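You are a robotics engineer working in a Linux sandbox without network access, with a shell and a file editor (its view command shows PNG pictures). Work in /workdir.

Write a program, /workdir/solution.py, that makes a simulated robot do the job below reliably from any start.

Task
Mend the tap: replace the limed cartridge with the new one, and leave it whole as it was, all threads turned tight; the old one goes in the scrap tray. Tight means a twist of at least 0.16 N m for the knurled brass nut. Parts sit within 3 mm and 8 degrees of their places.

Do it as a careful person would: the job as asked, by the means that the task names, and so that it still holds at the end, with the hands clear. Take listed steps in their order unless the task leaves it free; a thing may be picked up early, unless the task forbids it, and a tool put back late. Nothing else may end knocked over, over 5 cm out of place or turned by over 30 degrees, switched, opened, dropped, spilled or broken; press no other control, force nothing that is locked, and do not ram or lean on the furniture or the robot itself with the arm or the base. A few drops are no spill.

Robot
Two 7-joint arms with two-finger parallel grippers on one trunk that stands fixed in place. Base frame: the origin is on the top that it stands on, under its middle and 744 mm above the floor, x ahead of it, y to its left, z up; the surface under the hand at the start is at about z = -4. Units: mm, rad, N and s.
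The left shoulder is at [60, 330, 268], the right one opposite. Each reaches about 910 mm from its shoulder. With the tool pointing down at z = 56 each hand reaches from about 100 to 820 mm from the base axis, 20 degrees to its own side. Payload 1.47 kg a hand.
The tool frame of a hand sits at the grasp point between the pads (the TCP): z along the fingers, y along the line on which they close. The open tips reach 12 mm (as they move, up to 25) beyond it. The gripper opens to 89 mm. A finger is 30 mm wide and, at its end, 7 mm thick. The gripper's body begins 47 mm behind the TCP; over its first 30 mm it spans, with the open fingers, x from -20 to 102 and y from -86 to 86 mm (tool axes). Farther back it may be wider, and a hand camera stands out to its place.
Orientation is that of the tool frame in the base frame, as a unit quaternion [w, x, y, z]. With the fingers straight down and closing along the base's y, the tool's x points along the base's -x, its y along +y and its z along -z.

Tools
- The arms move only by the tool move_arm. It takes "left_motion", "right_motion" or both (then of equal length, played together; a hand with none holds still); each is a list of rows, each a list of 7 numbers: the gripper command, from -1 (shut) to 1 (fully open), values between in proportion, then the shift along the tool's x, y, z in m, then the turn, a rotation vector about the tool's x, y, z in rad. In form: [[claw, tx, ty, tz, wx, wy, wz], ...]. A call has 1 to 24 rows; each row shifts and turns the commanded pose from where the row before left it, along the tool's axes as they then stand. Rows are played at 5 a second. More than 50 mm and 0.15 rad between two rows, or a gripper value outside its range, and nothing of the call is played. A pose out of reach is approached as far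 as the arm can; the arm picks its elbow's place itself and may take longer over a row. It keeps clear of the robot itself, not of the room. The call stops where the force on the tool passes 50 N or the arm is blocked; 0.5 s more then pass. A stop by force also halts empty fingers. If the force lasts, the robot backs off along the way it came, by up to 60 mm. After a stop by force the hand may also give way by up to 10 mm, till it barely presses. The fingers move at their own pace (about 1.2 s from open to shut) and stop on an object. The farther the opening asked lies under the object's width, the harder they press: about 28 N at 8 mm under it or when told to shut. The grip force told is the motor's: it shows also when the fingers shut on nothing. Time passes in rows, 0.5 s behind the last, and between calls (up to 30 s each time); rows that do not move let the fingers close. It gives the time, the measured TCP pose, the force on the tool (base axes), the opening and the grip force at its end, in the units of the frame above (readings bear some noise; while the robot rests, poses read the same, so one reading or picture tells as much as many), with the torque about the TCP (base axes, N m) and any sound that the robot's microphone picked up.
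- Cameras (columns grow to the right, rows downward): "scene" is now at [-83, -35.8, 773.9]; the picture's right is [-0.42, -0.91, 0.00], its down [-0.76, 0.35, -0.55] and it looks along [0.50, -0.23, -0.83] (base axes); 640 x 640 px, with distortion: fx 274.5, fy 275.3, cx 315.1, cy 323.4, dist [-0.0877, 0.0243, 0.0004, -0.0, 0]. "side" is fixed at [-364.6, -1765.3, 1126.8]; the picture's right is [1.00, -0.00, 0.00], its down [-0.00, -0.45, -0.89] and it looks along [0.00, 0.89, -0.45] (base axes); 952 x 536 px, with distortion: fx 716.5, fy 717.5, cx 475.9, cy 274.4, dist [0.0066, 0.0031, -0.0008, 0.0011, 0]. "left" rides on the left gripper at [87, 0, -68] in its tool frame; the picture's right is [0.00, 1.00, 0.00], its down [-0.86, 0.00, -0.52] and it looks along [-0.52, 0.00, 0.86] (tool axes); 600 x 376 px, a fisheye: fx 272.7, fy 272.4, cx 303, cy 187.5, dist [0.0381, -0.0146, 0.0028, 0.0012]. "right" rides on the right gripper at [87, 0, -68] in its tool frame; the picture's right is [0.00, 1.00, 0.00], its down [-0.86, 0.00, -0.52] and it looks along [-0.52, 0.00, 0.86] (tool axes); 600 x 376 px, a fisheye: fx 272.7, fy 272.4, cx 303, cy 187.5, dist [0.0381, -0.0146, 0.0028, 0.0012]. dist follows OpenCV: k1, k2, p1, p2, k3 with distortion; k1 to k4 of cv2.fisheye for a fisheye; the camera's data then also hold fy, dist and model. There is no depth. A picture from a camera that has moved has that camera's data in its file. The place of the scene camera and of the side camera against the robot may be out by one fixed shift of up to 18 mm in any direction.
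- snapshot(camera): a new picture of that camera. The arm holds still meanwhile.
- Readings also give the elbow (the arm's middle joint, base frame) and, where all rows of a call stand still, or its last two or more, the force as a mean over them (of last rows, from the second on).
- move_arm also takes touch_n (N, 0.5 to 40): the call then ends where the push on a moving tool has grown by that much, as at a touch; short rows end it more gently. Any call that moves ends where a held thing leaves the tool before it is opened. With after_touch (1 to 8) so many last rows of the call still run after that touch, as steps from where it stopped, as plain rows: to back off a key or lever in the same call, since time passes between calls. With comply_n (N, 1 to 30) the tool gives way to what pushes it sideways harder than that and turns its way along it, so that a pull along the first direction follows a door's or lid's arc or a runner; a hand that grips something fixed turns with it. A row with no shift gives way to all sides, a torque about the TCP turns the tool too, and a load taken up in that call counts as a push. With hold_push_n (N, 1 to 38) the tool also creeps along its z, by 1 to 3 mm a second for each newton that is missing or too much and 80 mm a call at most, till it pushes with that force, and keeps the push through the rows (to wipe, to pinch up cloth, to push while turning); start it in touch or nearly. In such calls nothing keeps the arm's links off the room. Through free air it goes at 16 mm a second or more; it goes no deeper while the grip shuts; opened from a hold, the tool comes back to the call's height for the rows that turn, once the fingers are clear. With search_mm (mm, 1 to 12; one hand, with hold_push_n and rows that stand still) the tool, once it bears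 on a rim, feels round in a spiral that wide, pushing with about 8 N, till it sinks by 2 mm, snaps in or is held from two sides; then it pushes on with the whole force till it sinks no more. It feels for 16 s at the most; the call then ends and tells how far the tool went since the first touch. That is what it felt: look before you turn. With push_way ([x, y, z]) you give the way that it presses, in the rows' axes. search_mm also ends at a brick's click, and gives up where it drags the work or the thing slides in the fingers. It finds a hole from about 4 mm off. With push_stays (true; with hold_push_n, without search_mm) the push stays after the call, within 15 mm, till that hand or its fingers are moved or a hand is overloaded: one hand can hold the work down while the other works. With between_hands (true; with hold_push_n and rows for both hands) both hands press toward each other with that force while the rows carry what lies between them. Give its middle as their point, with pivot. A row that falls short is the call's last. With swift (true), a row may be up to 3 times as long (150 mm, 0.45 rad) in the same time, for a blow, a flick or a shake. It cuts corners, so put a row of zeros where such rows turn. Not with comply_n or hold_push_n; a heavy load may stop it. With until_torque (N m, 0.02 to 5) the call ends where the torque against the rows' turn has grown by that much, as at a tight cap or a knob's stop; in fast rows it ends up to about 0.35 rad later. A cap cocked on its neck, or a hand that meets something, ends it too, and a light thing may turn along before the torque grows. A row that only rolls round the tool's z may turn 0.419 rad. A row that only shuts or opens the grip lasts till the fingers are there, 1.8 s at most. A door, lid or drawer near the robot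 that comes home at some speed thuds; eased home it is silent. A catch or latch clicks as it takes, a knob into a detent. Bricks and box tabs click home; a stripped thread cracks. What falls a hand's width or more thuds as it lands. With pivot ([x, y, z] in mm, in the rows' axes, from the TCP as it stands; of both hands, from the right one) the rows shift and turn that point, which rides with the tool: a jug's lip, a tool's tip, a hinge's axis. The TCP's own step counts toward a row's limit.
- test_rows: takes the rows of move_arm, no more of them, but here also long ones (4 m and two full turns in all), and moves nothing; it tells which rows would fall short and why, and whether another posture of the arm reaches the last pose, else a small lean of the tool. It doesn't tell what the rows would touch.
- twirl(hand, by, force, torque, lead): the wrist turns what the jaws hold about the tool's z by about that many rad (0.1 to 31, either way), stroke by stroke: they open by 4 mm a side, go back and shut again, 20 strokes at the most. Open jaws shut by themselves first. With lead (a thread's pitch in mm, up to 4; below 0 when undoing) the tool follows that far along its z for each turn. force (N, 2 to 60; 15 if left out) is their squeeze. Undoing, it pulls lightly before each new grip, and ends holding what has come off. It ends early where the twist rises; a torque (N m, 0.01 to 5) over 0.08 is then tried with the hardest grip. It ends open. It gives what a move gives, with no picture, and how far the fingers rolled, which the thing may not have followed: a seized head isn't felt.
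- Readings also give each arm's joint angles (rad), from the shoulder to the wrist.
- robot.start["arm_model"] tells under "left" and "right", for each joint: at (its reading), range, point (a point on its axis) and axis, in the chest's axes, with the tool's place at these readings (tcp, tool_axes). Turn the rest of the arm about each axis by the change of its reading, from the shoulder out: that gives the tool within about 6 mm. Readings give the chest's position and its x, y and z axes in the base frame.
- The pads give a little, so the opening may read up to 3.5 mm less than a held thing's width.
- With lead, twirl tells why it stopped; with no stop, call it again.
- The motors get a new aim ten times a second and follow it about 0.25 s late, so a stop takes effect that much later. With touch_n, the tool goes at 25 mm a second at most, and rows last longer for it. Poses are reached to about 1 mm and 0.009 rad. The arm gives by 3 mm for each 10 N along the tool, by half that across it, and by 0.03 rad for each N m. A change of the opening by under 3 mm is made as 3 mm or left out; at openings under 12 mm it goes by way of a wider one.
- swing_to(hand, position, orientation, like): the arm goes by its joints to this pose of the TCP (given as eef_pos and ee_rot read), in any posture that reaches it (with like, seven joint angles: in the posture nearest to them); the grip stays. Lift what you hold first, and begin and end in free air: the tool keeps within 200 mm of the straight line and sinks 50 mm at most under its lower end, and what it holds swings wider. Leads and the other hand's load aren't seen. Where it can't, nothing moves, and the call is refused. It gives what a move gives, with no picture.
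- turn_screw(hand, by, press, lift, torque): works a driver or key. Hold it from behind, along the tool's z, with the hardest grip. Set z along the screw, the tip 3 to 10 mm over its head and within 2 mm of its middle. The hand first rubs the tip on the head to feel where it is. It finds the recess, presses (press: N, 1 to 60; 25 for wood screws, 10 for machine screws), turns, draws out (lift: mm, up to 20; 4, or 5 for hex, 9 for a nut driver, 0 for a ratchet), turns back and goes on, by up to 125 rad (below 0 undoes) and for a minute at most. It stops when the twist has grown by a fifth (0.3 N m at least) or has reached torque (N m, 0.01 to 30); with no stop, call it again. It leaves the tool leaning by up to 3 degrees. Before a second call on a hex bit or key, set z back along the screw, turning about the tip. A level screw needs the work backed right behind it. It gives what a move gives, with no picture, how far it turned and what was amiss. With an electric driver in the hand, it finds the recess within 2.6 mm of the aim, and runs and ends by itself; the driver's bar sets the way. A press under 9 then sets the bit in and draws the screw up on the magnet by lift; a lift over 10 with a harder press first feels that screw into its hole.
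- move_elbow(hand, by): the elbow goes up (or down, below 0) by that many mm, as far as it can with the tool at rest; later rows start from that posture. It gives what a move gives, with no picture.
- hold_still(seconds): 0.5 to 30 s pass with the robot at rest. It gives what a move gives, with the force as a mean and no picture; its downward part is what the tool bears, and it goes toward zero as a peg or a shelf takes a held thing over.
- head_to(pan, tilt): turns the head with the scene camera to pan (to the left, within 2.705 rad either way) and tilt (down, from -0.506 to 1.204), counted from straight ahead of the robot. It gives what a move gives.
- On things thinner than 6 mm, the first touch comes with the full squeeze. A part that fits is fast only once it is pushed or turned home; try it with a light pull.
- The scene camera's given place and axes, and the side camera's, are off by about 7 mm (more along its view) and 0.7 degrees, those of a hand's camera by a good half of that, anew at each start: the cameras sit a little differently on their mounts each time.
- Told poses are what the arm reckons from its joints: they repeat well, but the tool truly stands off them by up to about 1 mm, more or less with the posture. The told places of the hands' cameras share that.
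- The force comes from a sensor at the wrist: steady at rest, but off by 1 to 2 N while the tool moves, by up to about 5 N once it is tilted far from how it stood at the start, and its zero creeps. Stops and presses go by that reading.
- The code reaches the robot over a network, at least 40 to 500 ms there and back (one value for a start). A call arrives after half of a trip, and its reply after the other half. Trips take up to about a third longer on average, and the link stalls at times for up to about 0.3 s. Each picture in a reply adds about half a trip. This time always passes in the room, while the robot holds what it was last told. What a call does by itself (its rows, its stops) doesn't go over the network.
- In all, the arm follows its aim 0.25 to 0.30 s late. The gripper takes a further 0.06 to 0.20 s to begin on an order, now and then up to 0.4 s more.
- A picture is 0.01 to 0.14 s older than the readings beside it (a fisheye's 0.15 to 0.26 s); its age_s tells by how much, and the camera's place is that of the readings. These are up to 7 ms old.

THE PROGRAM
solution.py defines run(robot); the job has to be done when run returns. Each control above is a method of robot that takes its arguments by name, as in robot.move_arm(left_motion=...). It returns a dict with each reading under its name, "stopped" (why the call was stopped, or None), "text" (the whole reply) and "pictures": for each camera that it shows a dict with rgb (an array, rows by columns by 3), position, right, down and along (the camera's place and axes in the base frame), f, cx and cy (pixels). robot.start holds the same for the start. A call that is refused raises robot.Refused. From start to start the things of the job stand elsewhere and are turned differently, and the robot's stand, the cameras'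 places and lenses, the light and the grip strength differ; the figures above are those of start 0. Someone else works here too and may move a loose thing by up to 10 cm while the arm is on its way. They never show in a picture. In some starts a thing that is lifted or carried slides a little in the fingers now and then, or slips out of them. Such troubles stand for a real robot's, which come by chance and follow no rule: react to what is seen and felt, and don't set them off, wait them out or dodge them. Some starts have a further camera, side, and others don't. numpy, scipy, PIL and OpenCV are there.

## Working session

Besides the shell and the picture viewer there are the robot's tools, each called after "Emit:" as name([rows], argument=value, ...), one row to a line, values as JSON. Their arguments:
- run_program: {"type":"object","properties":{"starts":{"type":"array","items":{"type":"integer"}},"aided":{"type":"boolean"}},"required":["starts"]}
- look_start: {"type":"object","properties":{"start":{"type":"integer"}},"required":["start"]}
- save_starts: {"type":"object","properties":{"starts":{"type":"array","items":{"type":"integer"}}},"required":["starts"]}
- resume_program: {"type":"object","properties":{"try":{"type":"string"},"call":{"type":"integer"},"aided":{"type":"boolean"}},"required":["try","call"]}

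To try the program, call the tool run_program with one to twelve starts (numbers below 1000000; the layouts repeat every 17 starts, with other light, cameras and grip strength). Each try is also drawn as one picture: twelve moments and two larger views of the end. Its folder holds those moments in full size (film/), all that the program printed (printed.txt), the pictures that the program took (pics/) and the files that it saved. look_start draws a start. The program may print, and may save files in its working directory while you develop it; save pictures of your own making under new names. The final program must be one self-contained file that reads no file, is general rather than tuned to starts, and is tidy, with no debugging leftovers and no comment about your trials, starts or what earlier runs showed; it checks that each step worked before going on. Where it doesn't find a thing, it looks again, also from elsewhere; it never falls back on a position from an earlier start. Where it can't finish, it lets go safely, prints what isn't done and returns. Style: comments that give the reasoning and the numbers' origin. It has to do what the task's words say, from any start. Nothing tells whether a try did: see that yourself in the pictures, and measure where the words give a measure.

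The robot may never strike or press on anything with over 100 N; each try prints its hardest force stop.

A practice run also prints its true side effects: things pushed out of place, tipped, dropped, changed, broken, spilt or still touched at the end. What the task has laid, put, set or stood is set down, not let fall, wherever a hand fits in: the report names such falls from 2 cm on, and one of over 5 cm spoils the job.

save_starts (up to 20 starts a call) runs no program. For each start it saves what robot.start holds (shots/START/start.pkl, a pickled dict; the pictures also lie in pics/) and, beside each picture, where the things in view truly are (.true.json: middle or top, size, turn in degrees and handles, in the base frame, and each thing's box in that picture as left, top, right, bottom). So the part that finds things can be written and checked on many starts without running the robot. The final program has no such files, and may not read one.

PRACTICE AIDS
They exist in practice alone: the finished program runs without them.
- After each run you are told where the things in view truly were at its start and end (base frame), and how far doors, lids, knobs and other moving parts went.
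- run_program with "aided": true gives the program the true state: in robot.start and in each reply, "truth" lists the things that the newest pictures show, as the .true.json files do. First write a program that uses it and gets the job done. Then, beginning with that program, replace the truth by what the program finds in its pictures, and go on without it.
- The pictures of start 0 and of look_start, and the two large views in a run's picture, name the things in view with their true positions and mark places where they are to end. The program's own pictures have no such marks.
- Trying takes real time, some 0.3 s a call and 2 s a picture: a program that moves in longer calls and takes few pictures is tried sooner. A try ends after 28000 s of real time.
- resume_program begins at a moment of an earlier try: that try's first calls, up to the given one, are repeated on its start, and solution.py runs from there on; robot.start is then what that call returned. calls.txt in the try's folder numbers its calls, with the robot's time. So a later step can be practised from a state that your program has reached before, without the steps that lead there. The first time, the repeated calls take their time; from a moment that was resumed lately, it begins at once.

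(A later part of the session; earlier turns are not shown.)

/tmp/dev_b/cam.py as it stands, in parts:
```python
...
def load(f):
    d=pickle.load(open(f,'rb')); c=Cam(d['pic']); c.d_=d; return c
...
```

```bash
cd /workdir; grep -v '^$' runs/047_start61/printed.txt | grep -n -B14 -A4 'passed its limit' | cut -c1-260; cat dev/p0.py
```

```text
162-INJECT new cartridge [92.0, 30.0, 173.0]
163-Trying again: the new cartridge slipped in the fingers.
164-RETRY t 1618.2 r [321.9, -57.9, 180.5] yaw -22 F [0.1, 0.5, 0.8] M [0.17, -0.06, -0.05] w 0.0  | new cartridge [321.0, -58.0, 47.0] y24.0 t0 in [0.8, -0.4, 133.5] []
165-SIGHT new cartridge pic 214 merit 0.79 [320.2, -58.7, 7.5] tilt 0 err [-0.8, -0.7, -0.3] truetilt 0
166-still new cartridge pic 215 merit 0.70 [321.2, -59.5, 7.5] tilt 0 err [0.2, -1.5, -0.3] truetilt 0
167-still new cartridge pic 216 merit 0.69 [321.6, -58.9, 7.5] tilt 0 err [0.6, -0.9, -0.3] truetilt 0
168-take t 1664.4 r [321.5, -58.4, 68.8] yaw -112 F [0.0, 0.7, 0.8] M [0.15, -0.05, -0.05] w 17.6  | new cartridge [322.0, -58.0, 47.0] y24.0 t1 in [0.6, 0.2, 21.8] []
169-take t 1670.9 r [321.3, -59.0, 67.5] yaw -22 F [0.0, 0.8, 1.0] M [0.14, -0.06, -0.05] w 17.1  | new cartridge [321.0, -58.0, 47.0] y24.0 t0 in [0.7, 0.9, 20.5] []
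170-over t 1676.2 r [232.0, -94.0, 180.1] yaw -40 F [0.1, 0.6, 0.2] M [0.16, -0.04, -0.04] w 17.1  | new cartridge [232.0, -93.0, 160.0] y6.0 t1 in [0.6, 0.7, 20.1] []
171-TOUCH new cartridge gap 20.9 off [0. 0. 0.] t 1681.7 r [232.5, -94.2, 148.9] yaw -40 F [0.5, -0.4, 0.1] M [0.13, -0.06, -0.05] w 17.1  | new cartridge [232.0, -93.0, 128.0] y6.0 t1 in [1.1, 0.5, 20.9] []
172-  ease t 1682.5 r [232.7, -94.5, 148.6] yaw -46 F [0.2, -1.6, 2.4] M [0.09, -0.01, -0.05] w 17.1  []
173-  ease t 1683.3 r [232.5, -94.8, 146.9] yaw -52 F [-0.4, -0.6, 1.9] M [0.1, 0.02, -0.04] w 17.1  []
174-  ease t 1684.1 r [232.5, -95.1, 146.0] yaw -57 F [0.0, -0.7, 2.3] M [0.11, -0.02, -0.03] w 17.1  []
175-  ease t 1685.0 r [232.5, -94.8, 144.5] yaw -63 F [-0.6, -0.7, 3.2] M [0.12, -0.02, -0.03] w 17.1  []
176:Trying again: the right arm was stopped: stopped in row 1 (right hand): the force on the tool passed its limit at 50 N (the readings are from after the stop); the commanded pose is now the measured one.
177:RETRY t 1703.2 r [232.2, -93.9, 169.8] yaw -63 F [-0.2, 0.0, 0.4] M [0.13, -0.05, -0.05] w 0.0  | new cartridge [233.0, -93.0, 107.0] y-18.0 t1 in [0.5, 1.1, 62.8] ['stops so far: 1, the hardest at 50 N', 'stopped in row 1 (right hand): the force on the to
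178-SIGHT new cartridge pic 220 merit 0.58 [232.3, -94.6, 67.9] tilt 0 err [0.3, -0.6, 0.1] truetilt 1
179-take t 1757.2 r [231.7, -93.6, 128.8] yaw 131 F [0.2, 0.0, 0.1] M [0.12, -0.04, -0.05] w 17.9  | new cartridge [232.0, -94.0, 107.0] y-18.0 t1 in [0.5, -0.0, 21.8] ['stops so far: 1, the hardest at 50 N']
180-twist t 1758.4 r [231.6, -94.2, 131.4] yaw 160 F [0.7, 0.6, -2.8] M [0.12, -0.06, -0.04] w 17.9  | new cartridge [232.0, -94.0, 110.0] y11.0 t1 in [0.3, -0.3, 21.4] | body [208.0, -95.0, 50.0] y-86.0 t0 in [-21.7, 8.9, 81.4] ['stops so far: 1, the hardest 
181-twist t 1759.6 r [231.8, -94.3, 134.2] yaw -172 F [0.6, -1.9, -2.3] M [0.01, -0.02, -0.07] w 17.9  | new cartridge [233.0, -94.0, 113.0] y39.0 t1 in [1.2, -0.1, 21.2] | body [208.0, -95.0, 50.0] y-86.0 t0 in [-23.7, -2.5, 84.2] ['stops so far: 1, the harde
"""Mend the tap: swap its limed cartridge for the new one and put it together again.

The hand that reaches the board best does all the work. Its camera, calibrated on the rim of the
board's mat, finds loose things; the tap's axis, the seats and the nut's tightness are felt.
Lever, cover, nut and ring come off and wait on the mat; they go back on in the reverse order.
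A part that slips or is moved is sought, stood up if it fell, and taken again.

Lengths are in mm, angles in rad, forces in N. Heights on the tap count from the board's top.
Figures of the robot are from its data sheet; those of tap, board and tray are their measured sizes.
"""
from contextlib import suppress
from dataclasses import dataclass, field
from functools import partial
from itertools import dropwhile, product

import cv2
import numpy as np
from numpy.linalg import norm
from scipy.optimize import least_squares
from scipy.spatial.transform import Rotation

UP = np.array([0.0, 0.0, 1.0])
OPEN = 88.7          # the gripper's widest opening
GAPE = 18.0          # fingers pass a part 9 mm off on each side, three times the camera's error
WRIST = 247.0        # from the TCP back to the wrist's middle joint
NEAR = 270.0         # the least level distance from the shoulder at which that joint moves freely
FAR = 680.0          # and the greatest
UPRIGHT = 480.0      # with the hand this far from the shoulder, the upper arm stands upright


class Trouble(Exception):
    """A step that did not work out."""


# ---------------------------------------------------------------- geometry

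def turn(vector):
    return Rotation.from_rotvec(vector).as_matrix()


def rotvec(matrix):
    return Rotation.from_matrix(matrix).as_rotvec()


def unit(vector):
    return vector / (norm(vector, axis=-1, keepdims=True) + 1e-9)


def wrap(angle):
    return (angle + np.pi) % (2 * np.pi) - np.pi


def heading(vector):
    return np.arctan2(vector[1], vector[0])


def level(angle):
    return np.stack([np.cos(angle), np.sin(angle), 0 * angle], -1)


def flat(vector):
    return np.asarray(vector) * [1.0, 1.0, 0.0]


def lean(toward, angle):
    """The turn that tips an upright thing toward a heading."""
    return turn(level(toward + np.pi / 2) * angle)


def down(yaw, pitch=0.0):
    """Tool axes with the fingers down and the hand camera looking toward yaw; a pitch raises the camera."""
    return lean(yaw, pitch) @ turn(UP * yaw) @ np.diag([-1.0, 1.0, -1.0])


def yaw_of(axes):
    """Inverse of down(); a lean of the tool is left out."""
    return np.arctan2(-axes[1, 0] - axes[0, 1], axes[1, 1] - axes[0, 0])


def apart(pose, other):
    """How far two poses of the tool differ, at the TCP or 60 mm from it."""
    return max(norm(pose[0] - other[0]), 60 * norm(rotvec(pose[1].T @ other[1])))


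def tip_reach(opening):
    """How far the tips stand beyond the TCP: they swing on 55 mm links, from 12 mm to 25 mm."""
    return np.sqrt(55.0 ** 2 - (opening / 2 - 8.9) ** 2) - 30.0


def hand_points(opening):
    """Points, 25 mm apart at most, that fill the gripper and the wrist, in the tool's axes."""
    half, tip = opening / 2, tip_reach(opening)
    boxes = [((-15, 15), (half, half + 7), (tip, tip)),              # fingertip
             ((-15, 15), (half, half + 14), (tip - 38, tip - 20)),   # finger
             ((-18, 18), (half + 10, half + 40), (-47, -18)),        # its links
             ((-30, 38), (0, 56), (-150, -55)),                      # body
             ((45, 102), (0, 25), (-97, -47)),                       # camera
             ((-60, -60), (0, 30), (-110, -75)),                     # box opposite the camera
             ((-48, 48), (0, 48), (-290, -170))]                     # wrist
    points = np.array([point for box in boxes for point in product(
        *(np.linspace(a, b, int(np.ceil((b - a) / 25)) + 1) for a, b in box))])
    return np.vstack([points, points * [1, -1, 1]])


def closing_points(width):
    """Those of a hand that is open around a part, and those of one that is shut on it."""
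    return np.unique(np.vstack([hand_points(min(width + GAPE, OPEN)), hand_points(width)]), axis=0)


def finger_points(opening):
    """Those of hand_points() that the hand's own camera sees, for each finger."""
    return [side[(side[:, 2] >= -47) & (side[:, 0] < 20)] for side in np.split(hand_points(opening), 2)]


# ---------------------------------------------------------------- the arms

class Rig:
    """The robot and its newest readings."""

    def __init__(self, robot):
        self.robot, self.reading = robot, robot.start

    def ask(self, control, **arguments):
        try:
            return getattr(self.robot, control)(**arguments)
        except self.robot.Refused as refusal:
            raise Trouble(f"the robot refused {control}: {refusal}") from None

    def do(self, control, **arguments):
        self.reading = self.ask(control, **arguments)

    def picture(self, camera):
        return self.ask("snapshot", camera=camera)["pictures"][camera]


class Hand:
    GIVE = np.array([0.15, 0.15, 0.3])   # mm per N with the tool down, from the data sheet

    def __init__(self, rig, side):
        self.rig, self.side = rig, side
        self.sign = 1 if side == "left" else -1
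        self.shoulder = np.array([60.0, 330.0 * self.sign, 268.0])
        self.claw, self.zero = 1.0, np.zeros(3)
        self.load = None     # the part in the fingers
        self.grasp = None    # its foot and its axes in the tool's axes, and the opening on it

    def read(self, name):
        return np.array(self.rig.reading[f"{self.side}_{name}"], float)

    @property
    def pos(self):
        return self.read("eef_pos")

    @property
    def axes(self):
        return Rotation.from_quat(np.roll(self.read("ee_rot"), -1)).as_matrix()

    @property
    def force(self):
        return self.read("wrist_force") - self.zero

    @property
    def opening(self):
        return float(self.read("grip_width"))

    def tare(self):
        self.zero = self.read("wrist_force")

    def span(self, point):
        """Level distance of a point from the shoulder."""
        return norm(flat(point - self.shoulder), axis=-1)

    def easy_yaw(self, point):
        """The yaw at which the last joint is in the middle of its range over this point."""
        return heading(self.shoulder - point)

    def yaws(self, point):
        """The yaws that the last joint allows over a point, eight to a quarter turn."""
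        return self.easy_yaw(point) + np.arange(-11, 12) * np.pi / 16

    def twist(self, pos=None, axes=None):
        """About how far the last joint is from the middle of its range, now or at a pose."""
        if pos is not None:
            return wrap(yaw_of(axes) - self.easy_yaw(pos))
        joint = self.sign * self.read("joint angles")[6]
        return joint + wrap(self.twist(self.pos, self.axes) - joint)

    def suits(self, pos, axes):
        """Whether the arm is at ease in a low pose: the wrist in reach, ahead of the trunk, and bent.

        Leaning toward the shoulder by about 0.7 rad for each metre of span, the tool lines up with
        the forearm; the joints then swing round and the tool strays from its path.
        """
        wrist = pos - WRIST * axes[:, 2]
        toward = -axes[:, 2] @ level(self.easy_yaw(pos))
        return (NEAR - 40 < self.span(wrist) < FAR + 20 and wrist[0] > 130
                and toward < self.span(pos) / 2000)

    def wound_up(self):
        """Whether the upper arm has rolled by near a quarter turn, which swings the elbow out and down."""
        return abs(self.read("joint angles")[2]) > 1.3

    def unwind(self):
        """With the upper arm upright, the first joint takes over the third's turn while the tool rests."""
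        self.rig.do("move_elbow", hand=self.side, by=300)
        like = self.read("joint angles")
        like[[0, 2]] = like[0] + like[2], 0
        self.rig.do("swing_to", hand=self.side, position=self.pos.tolist(),
                    orientation=self.read("ee_rot").tolist(), like=like.tolist())

    def rows(self, poses, step=45.0, swing=0.14):
        """Rows, within their limits of 50 mm and 0.15 rad, along straight lines through poses.

        The tool turns the way that its last joint can, which need not be the shorter one.
        """
        pos, axes, twist, rows = self.pos, self.axes, self.twist(), []
        for goal, goal_axes in poses:
            spin = (self.twist(goal, goal_axes) - twist
                    + wrap(self.easy_yaw(goal) - self.easy_yaw(pos)))
            tilt = rotvec(axes.T @ turn(-spin * UP) @ goal_axes)
            count = int(max(norm(goal - pos) / step, (abs(spin) + norm(tilt)) / swing)) + 1
            frames = [turn(UP * spin * t) @ axes @ turn(tilt * t)
                      for t in np.linspace(0, 1, count + 1)]
            rows += [self.row(a.T @ (goal - pos) / count, rotvec(a.T @ b))
                     for a, b in zip(frames, frames[1:])]
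            pos, axes, twist = goal, goal_axes, self.twist(goal, goal_axes)
        return rows

    def row(self, shift=(0, 0, 0), spin=(0, 0, 0)):
        return [self.claw, *(float(s) / 1000 for s in shift), *map(float, spin)]

    def play(self, rows, **options):
        """Play rows; False if a stop that was asked for ended them. A load is checked each time."""
        for first in range(0, len(rows), 24):
            self.rig.do("move_arm", **{f"{self.side}_motion": rows[first:first + 24]}, **options)
            why = self.rig.reading["stopped"] or ""
            # Empty fingers get this stop too, on leaving a part that they pressed on.
            left = "left the tool" in why
            if self.load and (left or self.opening < self.grasp[2] - 3):
                raise Trouble(f"the {self.load.name} slipped in the fingers")
            if why and not (options or left):
                raise Trouble(f"the {self.side} arm was stopped: {why}")
            if why:
                return False
        return True

    def can_reach(self, poses):
        reply = self.rig.ask("test_rows", **{f"{self.side}_motion": self.rows(poses, 250, 0.6)[:24]})
        return "every row is in reach" in reply["text"]

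    def go(self, pos, axes=None, step=45.0, within=3.0):
        """Move through free air. A pose out of reach raises no stop, so the arrival is checked."""
        axes = self.axes if axes is None else axes
        for _ in range(3):
            self.play(self.rows([(pos, axes)], step))
            miss = apart((self.pos, self.axes), (pos, axes))
            if miss < within:
                return
        if miss > max(within, 3.0):
            raise Trouble(f"the {self.side} arm does not reach {pos.round()}")

    def creep(self, pos, axes):
        """Move where something might be in the way: slowly, and no farther than a light touch."""
        if not self.play(self.rows([(pos, axes)], 10), touch_n=7):   # a tilted sensor is off by up to 5 N
            self.shift(-self.axes[:, 2] * 12)
            raise Trouble("the hand met something on its way")
        if norm(self.pos - pos) > 0.8:
            self.go(pos, axes, within=0.8)

    def shift(self, by, step=45.0, **options):
        count = int(norm(by) / step) + 1
        return self.play([self.row(self.axes.T @ by / count)] * count, **options)

    def roll(self, angle, rise=0.0, step=0.4, **options):
        """Turn about the tool's own axis, anticlockwise as seen from above."""
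        count = int(abs(angle) / step) + 1
        return self.play([self.row(-UP * rise / count, -UP * angle / count)] * count, **options)

    def grip(self, opening):
        claw = float(np.clip(opening / OPEN * 2 - 1, -1, 1))
        if claw != self.claw:
            self.claw = claw
            self.play([self.row()])

    def take(self, part, width):
        """Shut the fingers on a part, which from then on rides with the hand."""
        self.grip(0)
        self.say('take', part) #D
        if abs(self.opening - width) > 5:   # the pads give by up to 3.5 mm
            raise Trouble(f"the fingers did not get hold of the {part.name}")
        self.grasp = ((part.at - self.pos) @ self.axes, self.axes.T @ part.axes, self.opening)
        self.load, part.at = part, None

    def release(self):
        part, self.load = self.load, None
        part.at, part.axes = self.pos + self.axes @ self.grasp[0], self.axes @ self.grasp[1]
        self.grip(self.grasp[2] + GAPE)

    def load_points(self):
        return self.grasp[0] + self.load.shape.points @ self.grasp[1].T

    def pos_to_set(self, place, axes):
        """Where the TCP is when, with these tool axes, the load rests on a place."""
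        foot, held, _ = self.grasp
        middle = axes @ (foot + held @ self.load.shape.middle)
        return place - flat(middle) - UP * (self.load_points() @ axes[2]).min()

    def touch_down(self, depth, step=1.5):
        """Sink till something bears; short rows keep the force after the stop's delay low."""
        self.tare()
        return not self.shift(-UP * depth, step, touch_n=2.5)   # a moving sensor is off by up to 2 N

    def relax(self):
        """Give way till the arm no longer strains against what it holds."""
        for _ in range(3):
            if norm(self.force) > 1.5:
                self.shift(self.force * self.GIVE)
```

```bash
cd /workdir; cat dev/dbg.py | head -90; awk '$0 ~ /./' runs/047_start67/calls.txt | awk -F'[ \t]+' '{print}' | grep -n -E ' (26[0-9]|27[0-9]|28[0-9]|29[0-9])\.' | cut -c1-200 | head -60
```

```text
# ======== development only
import pickle, time
NAMES={'lever':'lever','cover':'cover','nut':'brass nut','ring':'pressure ring','limed cartridge':'limed cartridge','new cartridge':'new cartridge','tray':'scrap tray','scrap tray':'scrap tray','body':'tap body'}
def T(o,name):
    for t in o.get('truth') or []:
        if NAMES[name] in t['name'] and 'centre' in t and 'goal' not in t['name']: return t
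def say(s,t='',*parts):
    x=''; o=s.rig.reading
    for n in parts:
        n=getattr(n,'name',n); q=T(o,n)
        if q: x+=f" | {n} {q['centre']} y{q['yaw']} t{q['tilt']} in {(s.axes.T@(q['centre']-s.pos)).round(1).tolist()}"
    print(t,'t',o['time'],s.side[0],s.pos.tolist(),'yaw',round(np.degrees(yaw_of(s.axes))),'F',s.force.round(1).tolist(),'M',s.read('moment').tolist(),'w',s.opening,x,[l[:90] for l in o['text'].split('\n') if not l.startswith(('left','right','chest','head','time')) and 'as was asked' not in l])
Hand.say=say
_n=[0]; _last=[{}]
def seen(s,t,thing,merit,foot,axes):
    q=T(_last[0],thing.name); x=''
    if foot is None: return print(t,thing.name,'none')
    if q:
        c=foot+axes@[29.5*(thing.name=='lever'),0,thing.height/2]
        x=f"err {(c-q['centre']).round(1).tolist()} truetilt {q['tilt']}"+(f" dyaw {np.degrees(wrap(heading(axes[:,0])-np.radians(q['yaw']-90))):.1f}" if thing.name=='lever' else '')
    print(t,thing.name,'pic',_n[0],f'merit {merit:.2f}',foot.round(1).tolist(),'tilt',round(np.degrees(np.arccos(np.clip(axes[2,2],-1,1)))),x)
Hand.seen=seen
if 'Job' in globals():
    _init=Job.__init__
    class Spy:
        def __init__(s,r,job): s.r,s.job=r,job
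        def __getattr__(s,n): return getattr(s.r,n)
        def snapshot(s,camera):
            o=s.r.snapshot(camera=camera); _n[0]+=1; j=s.job; h=j.hand; B=j.bench
            old={t['name']:t for t in _last[0].get('truth') or [] if 'centre' in t}; old.update({t['name']:t for t in o.get('truth') or [] if 'centre' in t}); _last[0]={'truth':list(old.values())}
            pickle.dump({'pic':o['pictures'][camera],'truth':o.get('truth'),'p':h.pos,'R':h.axes,'w':h.opening,'side':h.side,'mount':j.mount,'tap':B.tap,'facing':B.facing,'things':[(t.at,t.axes) for t in B.things],'load':h.load and h.load_points()},open(f'{_n[0]:03d}.pkl','wb'))
            return o
    def init(s,robot): _init(s,Spy(robot,s)); globals()['JOB']=s
    Job.__init__=init
_play=Hand.play
def play(s,rows,**k):
    try: return _play(s,rows,**k)
    finally:
        if any(w in s.rig.reading['text'] for w in ('leant','heard','left the','slip')): s.say('  EVENT')
Hand.play=play
_do=Rig.do
def do(s,control,**k):
    _do(s,control,**k); o=s.reading
    with open('joints.txt','a') as f: print(repr((control,o['time'],*[[list(map(float,o[f'{a}_{n}'])) for n in ('joint angles','elbow','eef_pos')] for a in ('left','right')])),file=f)
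Rig.do=do
122:122 260.4 s move_arm
123:123 261.3 s move_arm
124:124 263.5 s move_arm
125:125 264.1 s test_rows
126:126 265.1 s move_arm
127:127 270.5 s move_arm
128:128 273.0 s move_arm
129:129 273.2 s snapshot
130:130 274.8 s move_arm
131:131 278.5 s move_arm
132:132 280.9 s move_arm
133:133 282.5 s move_arm
134:134 283.9 s move_arm
135:135 286.2 s move_arm
136:136 287.9 s move_arm
137:137 290.3 s move_arm
138:138 291.5 s move_arm
139:139 291.7 s snapshot
140:140 294.5 s move_arm
141:141 294.7 s snapshot
142:142 297.6 s move_arm
143:143 297.8 s snapshot
```

```bash
cd /workdir; cat dev/p2.py
```

```text
# ---------------------------------------------------------------- the bench

STEM_TOP = 138.4     # the highest point of the tap without its lever
LEAFLET = 150.0      # its foot is at least this far behind the tap, just beyond the board
FEET = np.array([[0, 0], [60, -330], [60, 330]])   # of the trunk, 100 mm wide, and the arms, 160 mm wide
WAYS = np.vstack([circle(1), UP])
LEANS = np.vstack([circle(angle)[::6] for angle in np.arange(0, 1.25, 0.05)])   # as rotation vectors


def best_first(entries):
    return sorted(entries, key=lambda entry: -entry[0])


def bounds(points):
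    """A convex block around points and under them, as how far they reach along each of WAYS."""
    return (points @ WAYS.T).max(axis=0)


def righting(up, load, hand, goal=0.0, most=1.25):
    """The lean of the tool that brings its load's tilt nearest to a goal, and the angle then lacking.

    All is in the tool's axes. The hand has to stay over the load's lowest point: barely at the tips,
    and by more farther back, where its shape is known less well.
    """
    vectors = np.vstack([LEANS, np.cross(UP, up)])
    vectors = vectors[norm(vectors, axis=1) < most + 0.01]
    verticals = -turn(vectors)[:, 2]
    lacking = abs(np.arccos(np.clip(verticals @ up, -1, 1)) - goal)
    heights = verticals @ load.T
    margins = 0.12 * (hand[:, 2].max() - hand[:, 2])
    spare = (verticals @ hand.T - margins).min(axis=1) - heights.min(axis=1)
    on_end = np.ptp(heights, axis=1) > np.ptp(load @ up) + 28   # so a lever would fall from high up
    best = np.argmin(lacking + 0.1 * norm(vectors, axis=1) - np.minimum(spare, 0) + 2 * on_end)
    return turn(vectors[best]), lacking[best]


class Bench:
    """Where things are, and where that leaves room for the hand.

    Merits of places and poses count in mm of room; the other terms weigh a wish against that.
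    """

    def __init__(self):
        self.tap = None       # the tap's axis at the board's top
        self.facing = None    # heading from the spout's mouth to the tap and on to the leaflet
        self.bare = []        # views from before any part came off the tap
        self.used = []        # places chosen before for setting a part down
        upright, on_side, inverted = (turn([angle, 0, 0]) for angle in (0, np.pi / 2, np.pi))
        any_way = [upright, on_side, on_side.T, inverted]   # where the ends look alike, both are tried
        # A loose lever tips till the end of its arm bears.
        tipped = [lean(0, 0.23), upright, lean(0, 0.11) @ on_side, lean(0, 0.11) @ on_side.T, inverted]
        # The shapes are a little smaller than the parts where those have rounded edges.
        lever = Shape([(circle(15.5), 0, 24.5), (oblong(10, 74, 7.7), 14.5, 23.5)])
        cover = Shape([(circle(26.5), 0, 42)], [(10, 44), (24, 0)], polished=True)
        nut = Shape([(circle(22.5), 0, 35.5)], [(9.5, 35.5), (18.5, 0)], tinted_holes=True)
        ring = Shape([(circle(14.5), 0, 11)], [(9, 11), (9, 0)])
        cartridge = Shape([(circle(14.5), 0, 34), (circle(8.5), 34, 54), (circle(5), 54, 78)], tinted_to=54)
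        self.lever = Thing("lever", lever, "black", tipped, 16, 25,
                           width=32, tips=2.5, seat=119.5, meets=STEM_TOP, push=44)
        self.cover = Thing("cover", cover, "chrome", any_way, 28, 44,
                           width=56, tips=10, seat=70, meets=109, straddle=28, push=36)
        self.nut = Thing("nut", nut, "brass", any_way, 23.5, 36,
                         width=47, tips=5, seat=73, meets=105, straddle=28)
        self.ring = Thing("ring", ring, "red", any_way[:2], 14.5, 11,
                          width=29, tips=1.2, seat=94, meets=114, straddle=22, push=5)
        self.limed = Thing("limed cartridge", cartridge, "lime", any_way[:2], 15, 78.4,
                           width=30, tips=15, seat=60, meets=84)
        self.new = Thing("new cartridge", cartridge, "blue", any_way[:2], 15, 78.4,
                         width=18, tips=35.5, seat=60, meets=84, push=25)
        self.tray = Thing("scrap tray", Shape([(oblong(-54, 54, 54), 0, 25)]), "red", [upright], 55, 25)
        self.things = [self.lever, self.cover, self.nut, self.ring, self.limed, self.new, self.tray]

    @property
    def axes(self):
        return turn(UP * self.facing)

    def place(self, local):
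        """The point that lies so far behind the tap, to its left and over the board."""
        return self.tap + np.asarray(local) @ self.axes.T

    def local(self, points):
        return (points - self.tap) @ self.axes

    def on_tap(self, point):
        return norm(flat(point - self.tap)) < 30 and point[2] > self.tap[2] + 50

    def on_mat(self, points):
        return np.all(abs(self.local(points)[:, :2] - [TAP_OFF, 0]) < MAT[::-1] + 3)

    def in_tray(self, points):
        return abs((points - self.tray.at) @ self.tray.axes)[..., :2].max(axis=-1) < self.tray.radius + 1

    def possible(self, points):
        """Where a loose thing could be: the robot's dark feet and the leaflet's drawings look like parts."""
        off_feet = np.all(abs(points[..., None, :2] - FEET).max(axis=-1) > [55, 85, 85], axis=-1)
        return off_feet & (points[..., 0] > 0) & (self.local(points)[..., 0] < LEAFLET + 60)

    def floor(self, points, thing):
        """Height of what a thing would lie on at these points: table, board, tap plate or tray."""
        back, left, _ = self.local(points).T
        # A thing on the table has its middle well outside the board, so 8 mm are allowed for error.
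        height = np.where((abs(left) < 308) & (abs(back - TAP_OFF) < 138), 0, -12)
        height = self.tap[2] + np.where(np.maximum(abs(back), abs(left)) < 52, 8, height)
        if thing is self.tray or self.tray.at is None:
            return height
        return np.where(self.in_tray(points), self.tray.at[2] + 4, height)

    # ------------------------------------------------------------ room for the hand

    def blocks(self, skip):
        """All that stands about, but for one thing."""
        solids = [circle(80) + [60, y, 330] for y in (-330, 330)]        # the shoulders
        solids += [circle(70) + UP * 110, circle(45) + UP * 900]         # the trunk's bracket and post
        solids += map(self.place, (circle(29) + UP * 84,                 # the tap's body
                                   oblong(-102, 0, 12) + UP * 62,        # its spout
                                   oblong(-50, 50, 50) + UP * 8,         # its plate
                                   circle(15) + [-25, 260, 14]))         # a small block on the board
        solids += [self.place(oblong(-15, 15, 15) + stop) for stop in oblong(-45, 45, 45) + UP * 8]
        solids += [thing.points for thing in self.things if thing is not skip and thing.at is not None]
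        return np.array([bounds(points) for points in solids])

    def depth(self, points):
        """How far behind the tap the foot of the leaning leaflet has to be to leave room for points."""
        back, _, up = self.local(points).T
        return np.minimum(back - 0.45 * up, 405 - up).max()   # over its top, 255 mm high, anything fits

    def room(self, points, blocks, leaflet=LEAFLET):
        """Least distance of points from blocks and from the leaflet."""
        from_blocks = ((points @ WAYS.T)[:, None] - blocks).max(axis=2).min()
        return min(from_blocks, 0.9 * (leaflet - self.depth(points)))

    def grip_room(self, part, foot, yaws):
        """The room that the hand has, at each of these yaws, for gripping a part that stands at a place."""
        points, blocks = hand_points(part.gape), self.blocks(part)
        return np.array([self.room(foot + UP * part.hold + points @ down(yaw).T, blocks) for yaw in yaws])

    def lies_free(self, thing, points, gap):
        """Whether a thing at these points is on the mat, and so near nothing that it might lean on it."""
        return self.on_mat(points) and self.room(points, self.blocks(thing)) > gap

    def free_places(self, hand, other):
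        """Places on the mat where a hand could set its load down, each with its merit, the best first."""
        blocks, places = self.blocks(hand.load), []
        for local in product(range(-80, 101, 20), range(-240, 241, 20), [0]):
            place = self.place(local)
            free = self.room(place[None], blocks) - hand.load.radius
            if NEAR + 10 < hand.span(place) < FAR - 20 and free > 20:
                # A part that may topple or roll needs mat around it; and the other arm needs room.
                edge = MAT[1] - abs(local[0] - TAP_OFF)
                cramp = max(0, 270 - other.span(place), 270 - norm(flat(other.pos - place)))
                if self.local(hand.shoulder)[0] > LEAFLET:   # stretched out, the arm would be low over it
                    cramp = max(cramp, hand.span(place) - (FAR - 100))
                again = sum(norm(place - old) < 30 for old in self.used)
                places.append((0.5 * min(free, 55) + 0.15 * min(edge, 70) - 0.03 * norm(local)
                               - 0.5 * cramp - 10 * again, place))
        return best_first(places)

    def parking_poses(self, hand, other):
        """Poses of the tool that set its load on the mat, the best first: upright, or else on its side."""
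        part, load = hand.load, hand.load_points()
        up, fingers = hand.grasp[1] @ part.rests[0][2], closing_points(hand.opening)
        blocks, places = self.blocks(part), self.free_places(hand, other)

        def rated(some_places, leaning, on_side):
            for merit, place in some_places:
                yaws = hand.yaws(place)
                merit += 15 * np.mean(self.grip_room(part, place, yaws) > 15)
                for yaw in yaws:
                    axes = down(yaw) @ leaning
                    pos = hand.pos_to_set(place, axes)
                    points = pos + load @ axes.T
                    room = min(self.room(pos + fingers @ axes.T, blocks), self.room(points, blocks) - 10)
                    if room > 0 and self.on_mat(points) and hand.suits(pos, axes):
                        # The next grip stands it up if the hand camera can be raised over its top end.
                        then = down(heading(-axes @ up), 0.4)
                        ready = (on_side and hand.suits(pos, then)
                                 and self.room(pos + fingers @ then.T, blocks) > 0)
                        turning = abs(wrap(yaw - yaw_of(hand.axes)))
                        yield merit + min(room, 30) + 20 * ready - 3 * turning, pos, axes

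        for goal, most in product((0, np.pi / 2), (1.25, 0.7, 0.35)):
            leaning, lacking = righting(up, load, fingers, goal, most)
            if goal or lacking < part.steady(hand.opening):
                for first in range(0, len(places), 25):   # in lots, as the first mostly does
                    for pose in best_first(rated(places[first:first + 25], leaning, goal > 0)):
                        yield pose[1:]

    def rescue_grips(self, hand, part):
        """Ways to grip a part that lies anyhow: the point, the part's width there, the yaws that suit."""
        top, either_way = part.axes[:, 2], np.array([0, np.pi])
        # High on the part, so that the fingers' corners are off the mat when it stands again.
        point = part.at + top * min(0.62 * part.height, 25)
        if part is not self.lever:
            if abs(top[2]) > 0.99:
                return [(point, 2 * part.radius, hand.yaws(point)[::2])]
            along = heading(top) + either_way
            grips = [(point, 2 * part.radius, along)]
            if abs(top[2]) < 0.2:   # what has rolled up against something can still be taken by its ends
                grips.append((part.middle, part.height, along + np.pi / 2))
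            if top[2] > 0.1 and part in (self.limed, self.new):   # and what leans on a rim, by its neck
                grips.append((part.at + top * 54, 18, along))
            return grips
        along = part.way + either_way
        arm = [part.at + part.axes @ [reach, 0, 19] for reach in (62, 40)]   # 15 mm wide and 9 mm thick
        if abs(top[2]) < 0.5:
            # Held by the flats of its arm, it lets the hand lean farthest.
            return [(end + UP * 2, 9, along) for end in arm] + [(part.middle, part.height, along)]
        by_hub = [(point, part.width, np.r_[along, along - 0.4, along + 0.4])]
        # On its back it has to be turned about its arm.
        across = [(part.at, part.width, along + np.pi / 2)] if top[2] < 0 else []
        return by_hub + [(end, 15, along) for end in arm] + across

    def grip_flaws(self, part, point, width, pos, axes):
        """What speaks against a grip: that it is shallow or skew, or can't stand the part up."""
        shallow = max((point - pos) @ axes[:, 2] - tip_reach(width) + 10, 0)
        skew = np.arcsin(min(abs(axes[:, 1] @ part.axes[:, 2]), 1))
        flaws = 0.6 * shallow + (width + 30) * min(skew, np.pi / 2 - skew)
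        if part is self.limed:   # it may lie in the tray
            return flaws
        up = part.axes @ part.rests[0][2] @ axes
        _, lacking = righting(up, (part.points - pos) @ axes, closing_points(width))
        return flaws + 8 * lacking + 8 * (lacking > part.steady(width) - 0.06)

    def rescue_poses(self, hand, part):
        """Poses of the tool for those grips, each with its width, the best first.

        Leaning one way now and the other way to set the part down, the hand gives it a quarter turn.
        """
        blocks, points, poses = self.blocks(part), part.points, []
        leaflet = max(LEAFLET, self.depth(points))
        if points[:, 2].min() < self.tap[2] - 4:   # it reaches down to the table, so the board is in the way
            blocks = np.vstack([blocks, bounds(self.place(oblong(TAP_OFF - 130, TAP_OFF + 130, 300)))])
        for point, width, yaws in self.rescue_grips(hand, part):
            fingers = closing_points(width)
            for yaw, pitch, roll, aside, rise in product(
                    yaws, (-0.4, -0.2, 0, 0.4, 0.8), (0, -0.3, 0.3), (0, -7, 7), (0, 4)):
                axes = down(yaw, pitch) @ turn([roll, 0, 0])
                pos = point + axes @ [aside, 0, 10 - tip_reach(width)]
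                # The tips stay over what the part lies on, and over a lever's arm that runs under them.
                along, across, _ = abs((points - point) @ down(yaw)).T
                under = max([points[:, 2].min(), *points[(along < 20) & (across > width / 2 + 3), 2]])
                too_low = max(under + 1.5 - pos[2] - (fingers @ axes[2]).min(), 0)
                pos += axes[:, 2] / axes[2, 2] * (too_low + rise)
                room = self.room(pos + fingers @ axes.T, blocks, leaflet)
                # Hand and blocks are modelled a few mm too large, and a touch stops the hand.
                if room > -8 and hand.suits(pos, axes):
                    strain = np.abs([pitch, roll, aside, hand.twist(pos, axes)]) @ [3, 15, 0.3, 0.3]
                    flaws = self.grip_flaws(part, point, width, pos, axes)
                    poses.append((min(room, 6) + 3 * min(room, 0) - strain - flaws, pos, axes, width))
        return [pose[1:] for pose in best_first(poses)]

    # ------------------------------------------------------------ what the pictures show

    def tap_solids(self):
        return [self.place(np.vstack([outline + UP * low, outline + UP * high])) for outline, low, high
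                in ((circle(28), 8, 114), (circle(6), 114, STEM_TOP), (oblong(-100, 0, 11), 30, 60))]

    def spot(self, views, thing, rest, place, reach, swing=np.pi):
        """The likeliest pose (likeness, foot, axes) of a loose thing that lies so near a place."""
        for view in views:
            view.hide(self.tap_solids())
        round_from_above = thing not in (self.lever, self.tray) and abs(rest[2, 2]) > 0.9
        return fit(views, thing, rest, place, reach, 0 if round_from_above else swing, self.floor)

    def spot_on_tap(self, views, part, reach=3.0):
        """The likeliest pose of a part that is straight on the tap, anywhere on its way down it."""
        for view in views:
            view.hide([])
        middle = self.tap + UP * (part.seat + part.meets) / 2 + part.shape.middle
        return fit(views, part, np.eye(3), middle, reach, np.pi if part is self.lever else 0,
                   play=(part.meets - part.seat) / 2 + 7)

    def sighting(self, views, thing, around):
        """The likeliest pose of a thing anywhere in the views, however it may lie."""
        def weigh(merit, foot, axes):
            # What looked the same before the part came off is something else.
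            if thing not in (self.new, self.tray):
                merit -= max(likeness(self.bare, thing, foot[None], axes[None])[0] - 0.2, 0)
            # So, most likely, is what stands where another part was left.
            middle = foot + axes @ thing.shape.middle
            merit -= 0.15 * any(norm(part.middle - middle) < part.radius + 5 for part in self.things
                                if part not in (thing, self.tray) and part.at is not None)
            # On the bare mat there is nothing to mistake it for.
            merit += (SEEN - CONFIRMED) * self.lies_free(thing, foot[None], 30)
            return merit * self.possible(foot), foot, axes

        def lying(places, reach):
            return [weigh(*self.spot(views, thing, *guess, reach)) for guess in product(thing.rests, places)]

        for view in views + self.bare:
            view.hide(self.tap_solids())
        places = list(patches(views, thing, flat(around) + UP * self.tap[2], self.possible))
        reach = max(16.0, thing.height / 3)   # a cartridge's colour is at one end of it
        poses = best_first(lying(places if thing.at is None else places + [thing.middle], reach))
        if thing is self.cover and poses[0][0] < SEEN:
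            # Upside down it shows next to no colour, so the ground is gone through square by square.
            squares = around + np.array(list(product((-120, 0, 120), (-120, 0, 120), [0])))
            poses = best_first(poses + lying(squares, 60))
        if thing is self.tray:
            return poses[0]
        # With more freedom any pose fits better: by up to 0.07 for its lean and 0.04 for its height.
        middle = thing.shape.middle
        for _, foot, axes in poses[:4]:
            if self.lies_free(thing, foot + thing.shape.points @ axes.T, 8):
                break
            merit, *pose = fit(views, thing, axes, foot + axes @ middle, 5, 0.2, play=14, tilt=0.6)
            poses.append(weigh(merit - 0.11, *pose))
        poses.append(self.spot_on_tap(views, thing))
        # It may also be cocked on the stem, or wedged in the neck.
        for rest, reach in ((np.eye(3), max(10, thing.height / 3)), (thing.rests[-1], 25)):
            perch = self.tap + UP * (thing.meets + 10 + abs(rest[2] @ middle))
            merit, *pose = fit(views, thing, rest, perch, reach, np.pi, play=30, tilt=0.6)
            poses.append((merit - 0.07, *pose))
        return best_first(poses)[0]

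    def is_bare(self, view, points):
        """Whether the mat is still bare under those of the points that hang low over it."""
        view.hide(self.tap_solids() + [thing.points for thing in self.things if thing.at is not None])
        local = self.local(points)
        back, left, up = local.T
        on_green = ((abs(back - TAP_OFF) < MAT[1] - 6) & (abs(left) < 240)
                    & (np.maximum(abs(back), abs(left)) > 70))
        pixels = view.project(self.place(flat(local[on_green & (up < 80)])))
        return np.sum(view.shows(pixels) & ~is_mat(view.sample(pixels))) < 4
```

```bash
cd /workdir; python - <<'E'
import pickle, numpy as np
for n in range(23,31):
    d=pickle.load(open(f'runs/047_start67/{n:03d}.pkl','rb'))
    b=[t for t in d['truth'] if 'tap body' in t['name']]
    print(n,d['p'],d['R'][:,2].round(2),d['w'],[(t['centre'],t['tilt'],t['yaw']) for t in b])
for l in open('runs/047_start67/joints.txt'):
    r=eval(l)
    if 262<r[1]<295: print(r[0],r[1],r[3])
E
ls runs/047_start67/pics | sed -n '20,32p'; cat dev/lib.py | head -40
```

```text
23 [312.2 118.3 204.9] [ 0.  0. -1.] 88.8 [([221.0, -84.0, 51.0], 0, -89.0)]
24 [312.1 118.8 205. ] [-0.01  0.   -1.  ] 88.8 [([221.0, -84.0, 51.0], 0, -89.0)]
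25 [ 330.5 -190.4  222. ] [-0.12 -0.88 -0.45] 53.5 [([221.0, -84.0, 51.0], 0, -89.0)]
26 [ 329.4 -198.5  204.5] [ 0. -0. -1.] 88.8 [([221.0, -81.0, 55.0], 4, -88.0)]
27 [ 328.9 -198.2  204.7] [-0. -0. -1.] 88.8 [([221.0, -81.0, 55.0], 4, -88.0)]
28 [ 330.  -199.   205.1] [-0.  0. -1.] 88.8 [([221.0, -81.0, 55.0], 4, -88.0)]
29 [ 329.7 -198.8  204. ] [-0.  0. -1.] 88.8 [([221.0, -81.0, 55.0], 4, -88.0)]
30 [162.6  93.7 201.5] [ 0.05 -0.01 -1.  ] 45.6 [([223.0, -84.0, 55.0], 4, -87.0)]
move_arm 263.5 [[0.853, 0.145, 0.126, 1.981, 0.435, 0.894, 1.772], [117.0, -255.1, 549.9], [309.8, 151.5, 213.5]]
move_arm 265.1 [[0.852, 0.136, 0.124, 1.972, 0.429, 0.911, 1.777], [115.0, -257.0, 550.9], [310.3, 150.8, 220.6]]
move_arm 270.5 [[0.496, -0.571, -0.023, 2.585, -0.009, 1.124, 2.187], [-40.0, -385.1, 542.9], [332.1, -190.5, 219.5]]
move_arm 273.0 [[0.543, 0.202, 0.377, 2.042, -0.534, 1.93, 2.761], [141.7, -258.0, 545.0], [330.5, -190.4, 222.0]]
move_arm 274.8 [[0.553, 0.389, 0.347, 2.1, -0.557, 1.745, 2.89], [183.8, -232.0, 520.1], [329.0, -190.9, 126.0]]
move_arm 278.5 [[0.571, 0.56, 0.309, 2.084, -0.593, 1.616, 2.981], [217.9, -210.0, 490.1], [330.3, -190.6, 54.6]]
move_arm 280.9 [[0.576, 0.593, 0.298, 2.075, -0.6, 1.595, 2.995], [224.0, -205.1, 482.9], [330.8, -190.5, 41.9]]
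move_arm 282.5 [[0.576, 0.593, 0.298, 2.075, -0.6, 1.595, 2.995], [224.0, -205.1, 482.9], [330.8, -190.4, 41.8]]
move_arm 283.9 [[0.635, 0.621, 0.314, 1.913, -0.559, 1.719, 2.95], [219.9, -192.2, 477.0], [340.2, -143.0, 69.5]]
move_arm 286.2 [[0.623, 0.618, 0.309, 1.918, -0.564, 1.71, 2.939], [221.1, -193.9, 478.2], [344.7, -148.2, 69.2]]
move_arm 287.9 [[0.656, 0.412, 0.328, 1.871, -0.508, 1.936, 2.843], [178.9, -217.0, 517.1], [336.0, -136.9, 181.6]]
move_arm 290.3 [[0.463, -0.396, 0.098, 2.567, 0.045, 0.969, 2.236], [-0.0, -353.8, 558.3], [345.7, -148.7, 181.9]]
move_arm 291.5 [[0.447, -0.576, 0.009, 2.632, 0.002, 1.086, 1.998], [-44.2, -380.0, 542.1], [329.4, -198.5, 204.5]]
move_arm 294.5 [[0.709, -0.59, -0.229, 2.627, -0.143, 1.1, 0.827], [-24.0, -416.9, 539.9], [328.9, -198.2, 204.7]]
015_right.png
036_right.json
036_right.png
049_right.json
049_right.png
051_right.json
051_right.png
054_right.json
054_right.png
056_right.json
056_right.png
084_right.json
084_right.png
import glob,pickle,re,time,json,os
for f in ('p0','p1a','p1b','p2'):
    if os.path.exists(f'/workdir/dev/{f}.py'): exec(open(f'/workdir/dev/{f}.py').read())
exec(open('/workdir/dev/dbg.py').read())
np.set_printoptions(suppress=True,linewidth=200,precision=2)
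def ld(f): return pickle.load(open(f,'rb'))
def start_truth(s):
    tr=[]
    for f in glob.glob(f'/workdir/shots/{s}/**/*.true.json',recursive=True):
        j=json.load(open(f)); tr+=j if isinstance(j,list) else j.get('things',[])
    return {'truth':tr}
def draw(v,th,foot,axes,text='',half=50,sc=1.6):
    _,px,out,ol=th.shape.edges_seen(v,foot[None],axes[None]); c=np.int32(np.clip(px.mean(0),half,[600-half,376-half]))-half
    i=cv2.resize(np.ascontiguousarray(v.picture['rgb'][c[1]:c[1]+2*half,c[0]:c[0]+2*half,::-1]),None,fx=sc,fy=sc,interpolation=cv2.INTER_CUBIC)
    for p,o in zip(px,ol): cv2.circle(i,tuple(np.int32((p-c+.5)*sc)),0,(0,255,255) if o else (255,255,0),-1)
    i=np.ascontiguousarray(i[::-1,::-1]); cv2.putText(i,text,(2,11),0,0.4,(255,0,255),1); return i
def sheet(ims,cols,out='/tmp/a.png'):
    while len(ims)%cols: ims.append(ims[0]*0)
    cv2.imwrite(out,np.vstack([np.hstack(ims[r:r+cols]) for r in range(0,len(ims),cols)]))
def mkview(d,mo): return View(d['pic'],mo,[d['p']+q@d['R'].T for q in finger_points(d['w'])])
def load_state(f):
    d=ld(f); B=Bench(); B.tap,B.facing=d['tap'],d['facing']
    for t,(a,x) in zip(B.things,d['things']): t.at,t.axes=a,x
    v=View(d['pic'],d['mount'],[d['p']+q@d['R'].T for q in finger_points(d['w'])+([d['load']] if d['load'] is not None else [])])
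    return d,B,v
def masked(v): return np.ascontiguousarray(np.uint8(v.picture['rgb'][:,:,::-1]*(0.7+.3*v.field[...,None])+[60,0,0]*(1-v.field[...,None])))
def pic(f):
    j=json.load(open(f[:-4]+'.json')); j['rgb']=cv2.imread(f)[:,:,::-1]; return j
def unaided(dd,z):
    fs=[f for f in sorted(glob.glob(f'/workdir/runs/{dd}/pics/*.png')) if not f.split('/')[-1].startswith('000')]
    B=Bench(); _,B.tap,B.facing=find_mat([View(pic(fs[0]))]); B.tap[2]=z
    B.bare=[View(pic(f)) for f in fs[1:6]]
    B.tap,fa,mo,_=calibrate(B.bare,B.tap,B.facing); m,at,ax=B.spot_on_tap(B.bare,B.lever,15); B.tap[:2]=at[:2]; B.facing=fa if np.cos(heading(ax[:,0])-fa)<0 else fa+np.pi
    return B,{int(f.split('/')[-1][:3]):View(pic(f),mo) for f in fs[1:]}
_G={}
def ld(f):
    d=pickle.load(open(f,'rb'))
    if isinstance(d,dict): d['dir']=os.path.dirname(f)
    return d
_mk,_ls=mkview,load_state
```

```bash
cd /workdir; python - <<'E'
for l in open('runs/047_start61/joints.txt'):
    r=eval(l)
    if 1684<r[1]<1706: print(r[0],r[1],r[3])
E
grep -h 'HOME new' runs/04[4-7]*/printed.txt | cut -c1-110 | head -20; grep -l 'passed its limit' runs/*/printed.txt
```

```text
move_arm 1684.1 [[1.054, -0.517, -0.12, 2.766, -0.075, 0.894, -1.141], [15.9, -419.0, 549.0], [232.5, -95.1, 146.0]]
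move_arm 1685.0 [[1.035, -0.511, -0.099, 2.768, -0.063, 0.888, -1.054], [14.9, -416.8, 548.9], [232.5, -94.8, 144.5]]
move_arm 1685.8 [[1.035, -0.511, -0.099, 2.768, -0.063, 0.888, -1.054], [14.0, -417.1, 549.0], [232.4, -94.9, 144.5]]
move_arm 1687.0 [[1.035, -0.511, -0.099, 2.768, -0.063, 0.888, -1.054], [14.0, -417.1, 549.0], [232.4, -94.9, 144.5]]
move_arm 1688.5 [[1.033, -0.604, -0.086, 2.651, -0.052, 1.096, -1.054], [1.0, -438.0, 539.0], [232.4, -94.1, 203.1]]
move_arm 1689.4 [[1.033, -0.602, -0.086, 2.655, -0.052, 1.093, -1.054], [1.0, -438.0, 539.0], [232.1, -94.2, 201.6]]
move_arm 1690.8 [[1.033, -0.602, -0.086, 2.655, -0.052, 1.093, -1.054], [1.0, -438.0, 539.0], [232.1, -94.2, 201.6]]
move_arm 1694.0 [[1.031, -0.581, -0.086, 2.684, -0.054, 1.042, -1.054], [4.0, -433.0, 541.9], [232.4, -93.5, 186.8]]
move_arm 1694.8 [[1.031, -0.585, -0.084, 2.69, -0.054, 1.038, -1.054], [3.2, -433.0, 540.9], [231.8, -94.0, 186.1]]
move_arm 1695.6 [[1.03, -0.581, -0.086, 2.693, -0.054, 1.03, -1.054], [4.0, -432.9, 542.0], [232.3, -94.0, 183.8]]
move_arm 1696.5 [[1.03, -0.574, -0.086, 2.697, -0.054, 1.023, -1.054], [5.0, -431.1, 542.1], [232.9, -93.5, 181.8]]
move_arm 1697.3 [[1.03, -0.572, -0.087, 2.702, -0.054, 1.012, -1.056], [5.1, -431.0, 542.9], [232.8, -93.9, 179.3]]
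move_arm 1698.1 [[1.03, -0.567, -0.086, 2.707, -0.054, 1.004, -1.054], [5.0, -430.1, 542.8], [232.1, -93.7, 176.8]]
move_arm 1698.9 [[1.03, -0.565, -0.086, 2.712, -0.054, 0.997, -1.054], [6.0, -429.0, 543.0], [232.5, -93.4, 174.8]]
move_arm 1699.7 [[1.03, -0.557, -0.087, 2.716, -0.054, 0.986, -1.056], [7.1, -426.9, 543.9], [232.9, -93.0, 171.7]]
move_arm 1700.5 [[1.028, -0.555, -0.087, 2.719, -0.054, 0.979, -1.056], [6.9, -427.0, 544.8], [232.6, -93.4, 169.9]]
move_arm 1701.3 [[1.028, -0.557, -0.087, 2.721, -0.054, 0.979, -1.056], [6.9, -426.9, 544.1], [232.5, -93.6, 169.8]]
move_arm 1702.1 [[1.028, -0.559, -0.086, 2.723, -0.056, 0.977, -1.052], [6.1, -427.1, 544.0], [232.4, -93.6, 169.8]]
move_arm 1703.2 [[1.026, -0.56, -0.084, 2.723, -0.056, 0.979, -1.052], [5.9, -427.9, 543.9], [232.2, -93.9, 169.8]]
hold_still 1705.3 [[1.026, -0.56, -0.084, 2.723, -0.056, 0.977, -1.052], [5.9, -427.9, 543.9], [232.4, -93.6, 169.9]]
HOME new cartridge -0.2 t 332.6 r [249.8, -153.5, 173.8] yaw 160 F [-3.9, -4.7, 24.2] M [-0.2, 0.19, 0.0] w 0.
HOME new cartridge -0.1 t 448.1 r [266.7, -101.5, 169.4] yaw -121 F [-4.8, -3.1, 24.8] M [-0.14, 0.1, -0.02] w
HOME new cartridge 0.1 t 675.9 r [249.7, -153.4, 169.1] yaw 160 F [-3.8, -3.8, 25.2] M [-0.27, 0.22, -0.06] w 
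HOME new cartridge 0.0 t 1139.5 r [281.8, -133.2, 165.1] yaw -116 F [-3.2, -4.4, 25.2] M [-0.13, 0.1, -0.05] w
HOME new cartridge -0.1 t 982.8 r [313.0, -175.0, 166.3] yaw -137 F [-4.5, -3.3, 26.0] M [-0.05, 0.13, 0.03] w
HOME new cartridge -0.1 t 1768.4 r [297.3, -16.1, 168.2] yaw -70 F [-4.0, -5.6, 25.5] M [-0.1, 0.1, 0.03] w 0.
HOME new cartridge -0.2 t 364.8 r [249.4, -0.2, 174.3] yaw -63 F [-3.5, -5.6, 25.0] M [-0.14, 0.14, -0.02] w 0
HOME new cartridge 0.0 t 541.0 l [367.6, 161.7, 174.9] yaw -145 F [-5.1, 1.7, 24.7] M [0.2, 0.15, 0.01] w 0.0 
HOME new cartridge -0.2 t 658.4 l [534.1, 23.9, 168.7] yaw 84 F [-4.2, 3.0, 25.3] M [0.04, 0.16, 0.0] w 0.0  |
HOME new cartridge -0.3 t 1361.8 l [425.8, 192.8, 170.3] yaw 170 F [-6.5, 2.7, 24.9] M [0.15, 0.18, -0.02] w 0
HOME new cartridge -0.3 t 1813.3 r [233.9, -91.8, 169.9] yaw -80 F [-3.5, -3.8, 24.9] M [-0.08, 0.11, -0.06] w
HOME new cartridge -0.2 t 773.4 r [288.6, -35.3, 170.4] yaw -111 F [-4.9, -7.0, 26.0] M [-0.08, 0.21, 0.05] w 
HOME new cartridge -0.1 t 444.9 r [303.1, -128.2, 166.2] yaw -83 F [-6.5, -5.3, 26.0] M [-0.19, 0.24, 0.02] w 
HOME new cartridge -0.3 t 664.4 r [257.7, -82.6, 168.6] yaw -117 F [-3.6, -4.4, 24.9] M [-0.18, 0.13, 0.0] w 0
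HOME new cartridge -0.2 t 586.3 l [377.4, 166.5, 172.2] yaw 170 F [-5.8, 4.4, 24.3] M [0.03, 0.06, -0.04] w 0.
HOME new cartridge -0.2 t 685.3 l [414.4, 199.2, 165.8] yaw -178 F [-5.5, 2.1, 24.4] M [0.12, 0.05, -0.01] w 0
HOME new cartridge 3.5 t 728.8 r [246.9, -77.5, 175.7] yaw -116 F [-3.9, 0.5, 25.4] M [0.01, 0.2, -0.03] w 0.0
HOME new cartridge 4.2 t 847.3 r [246.5, -74.8, 176.4] yaw -64 F [-2.2, 2.9, 24.3] M [-0.08, 0.11, 0.01] w 0.0
HOME new cartridge 4.3 t 1116.2 r [249.0, -77.3, 176.5] yaw -69 F [-3.6, 0.4, 24.7] M [0.01, 0.19, -0.03] w 0.
HOME new cartridge 4.2 t 1234.9 r [247.6, -74.9, 176.4] yaw -87 F [-4.4, 1.8, 24.2] M [-0.07, 0.17, -0.03] w 0
runs/012_start3/printed.txt
runs/016_start3/printed.txt
runs/028_start3/printed.txt
runs/028_start9/printed.txt
runs/047_start61/printed.txt
```

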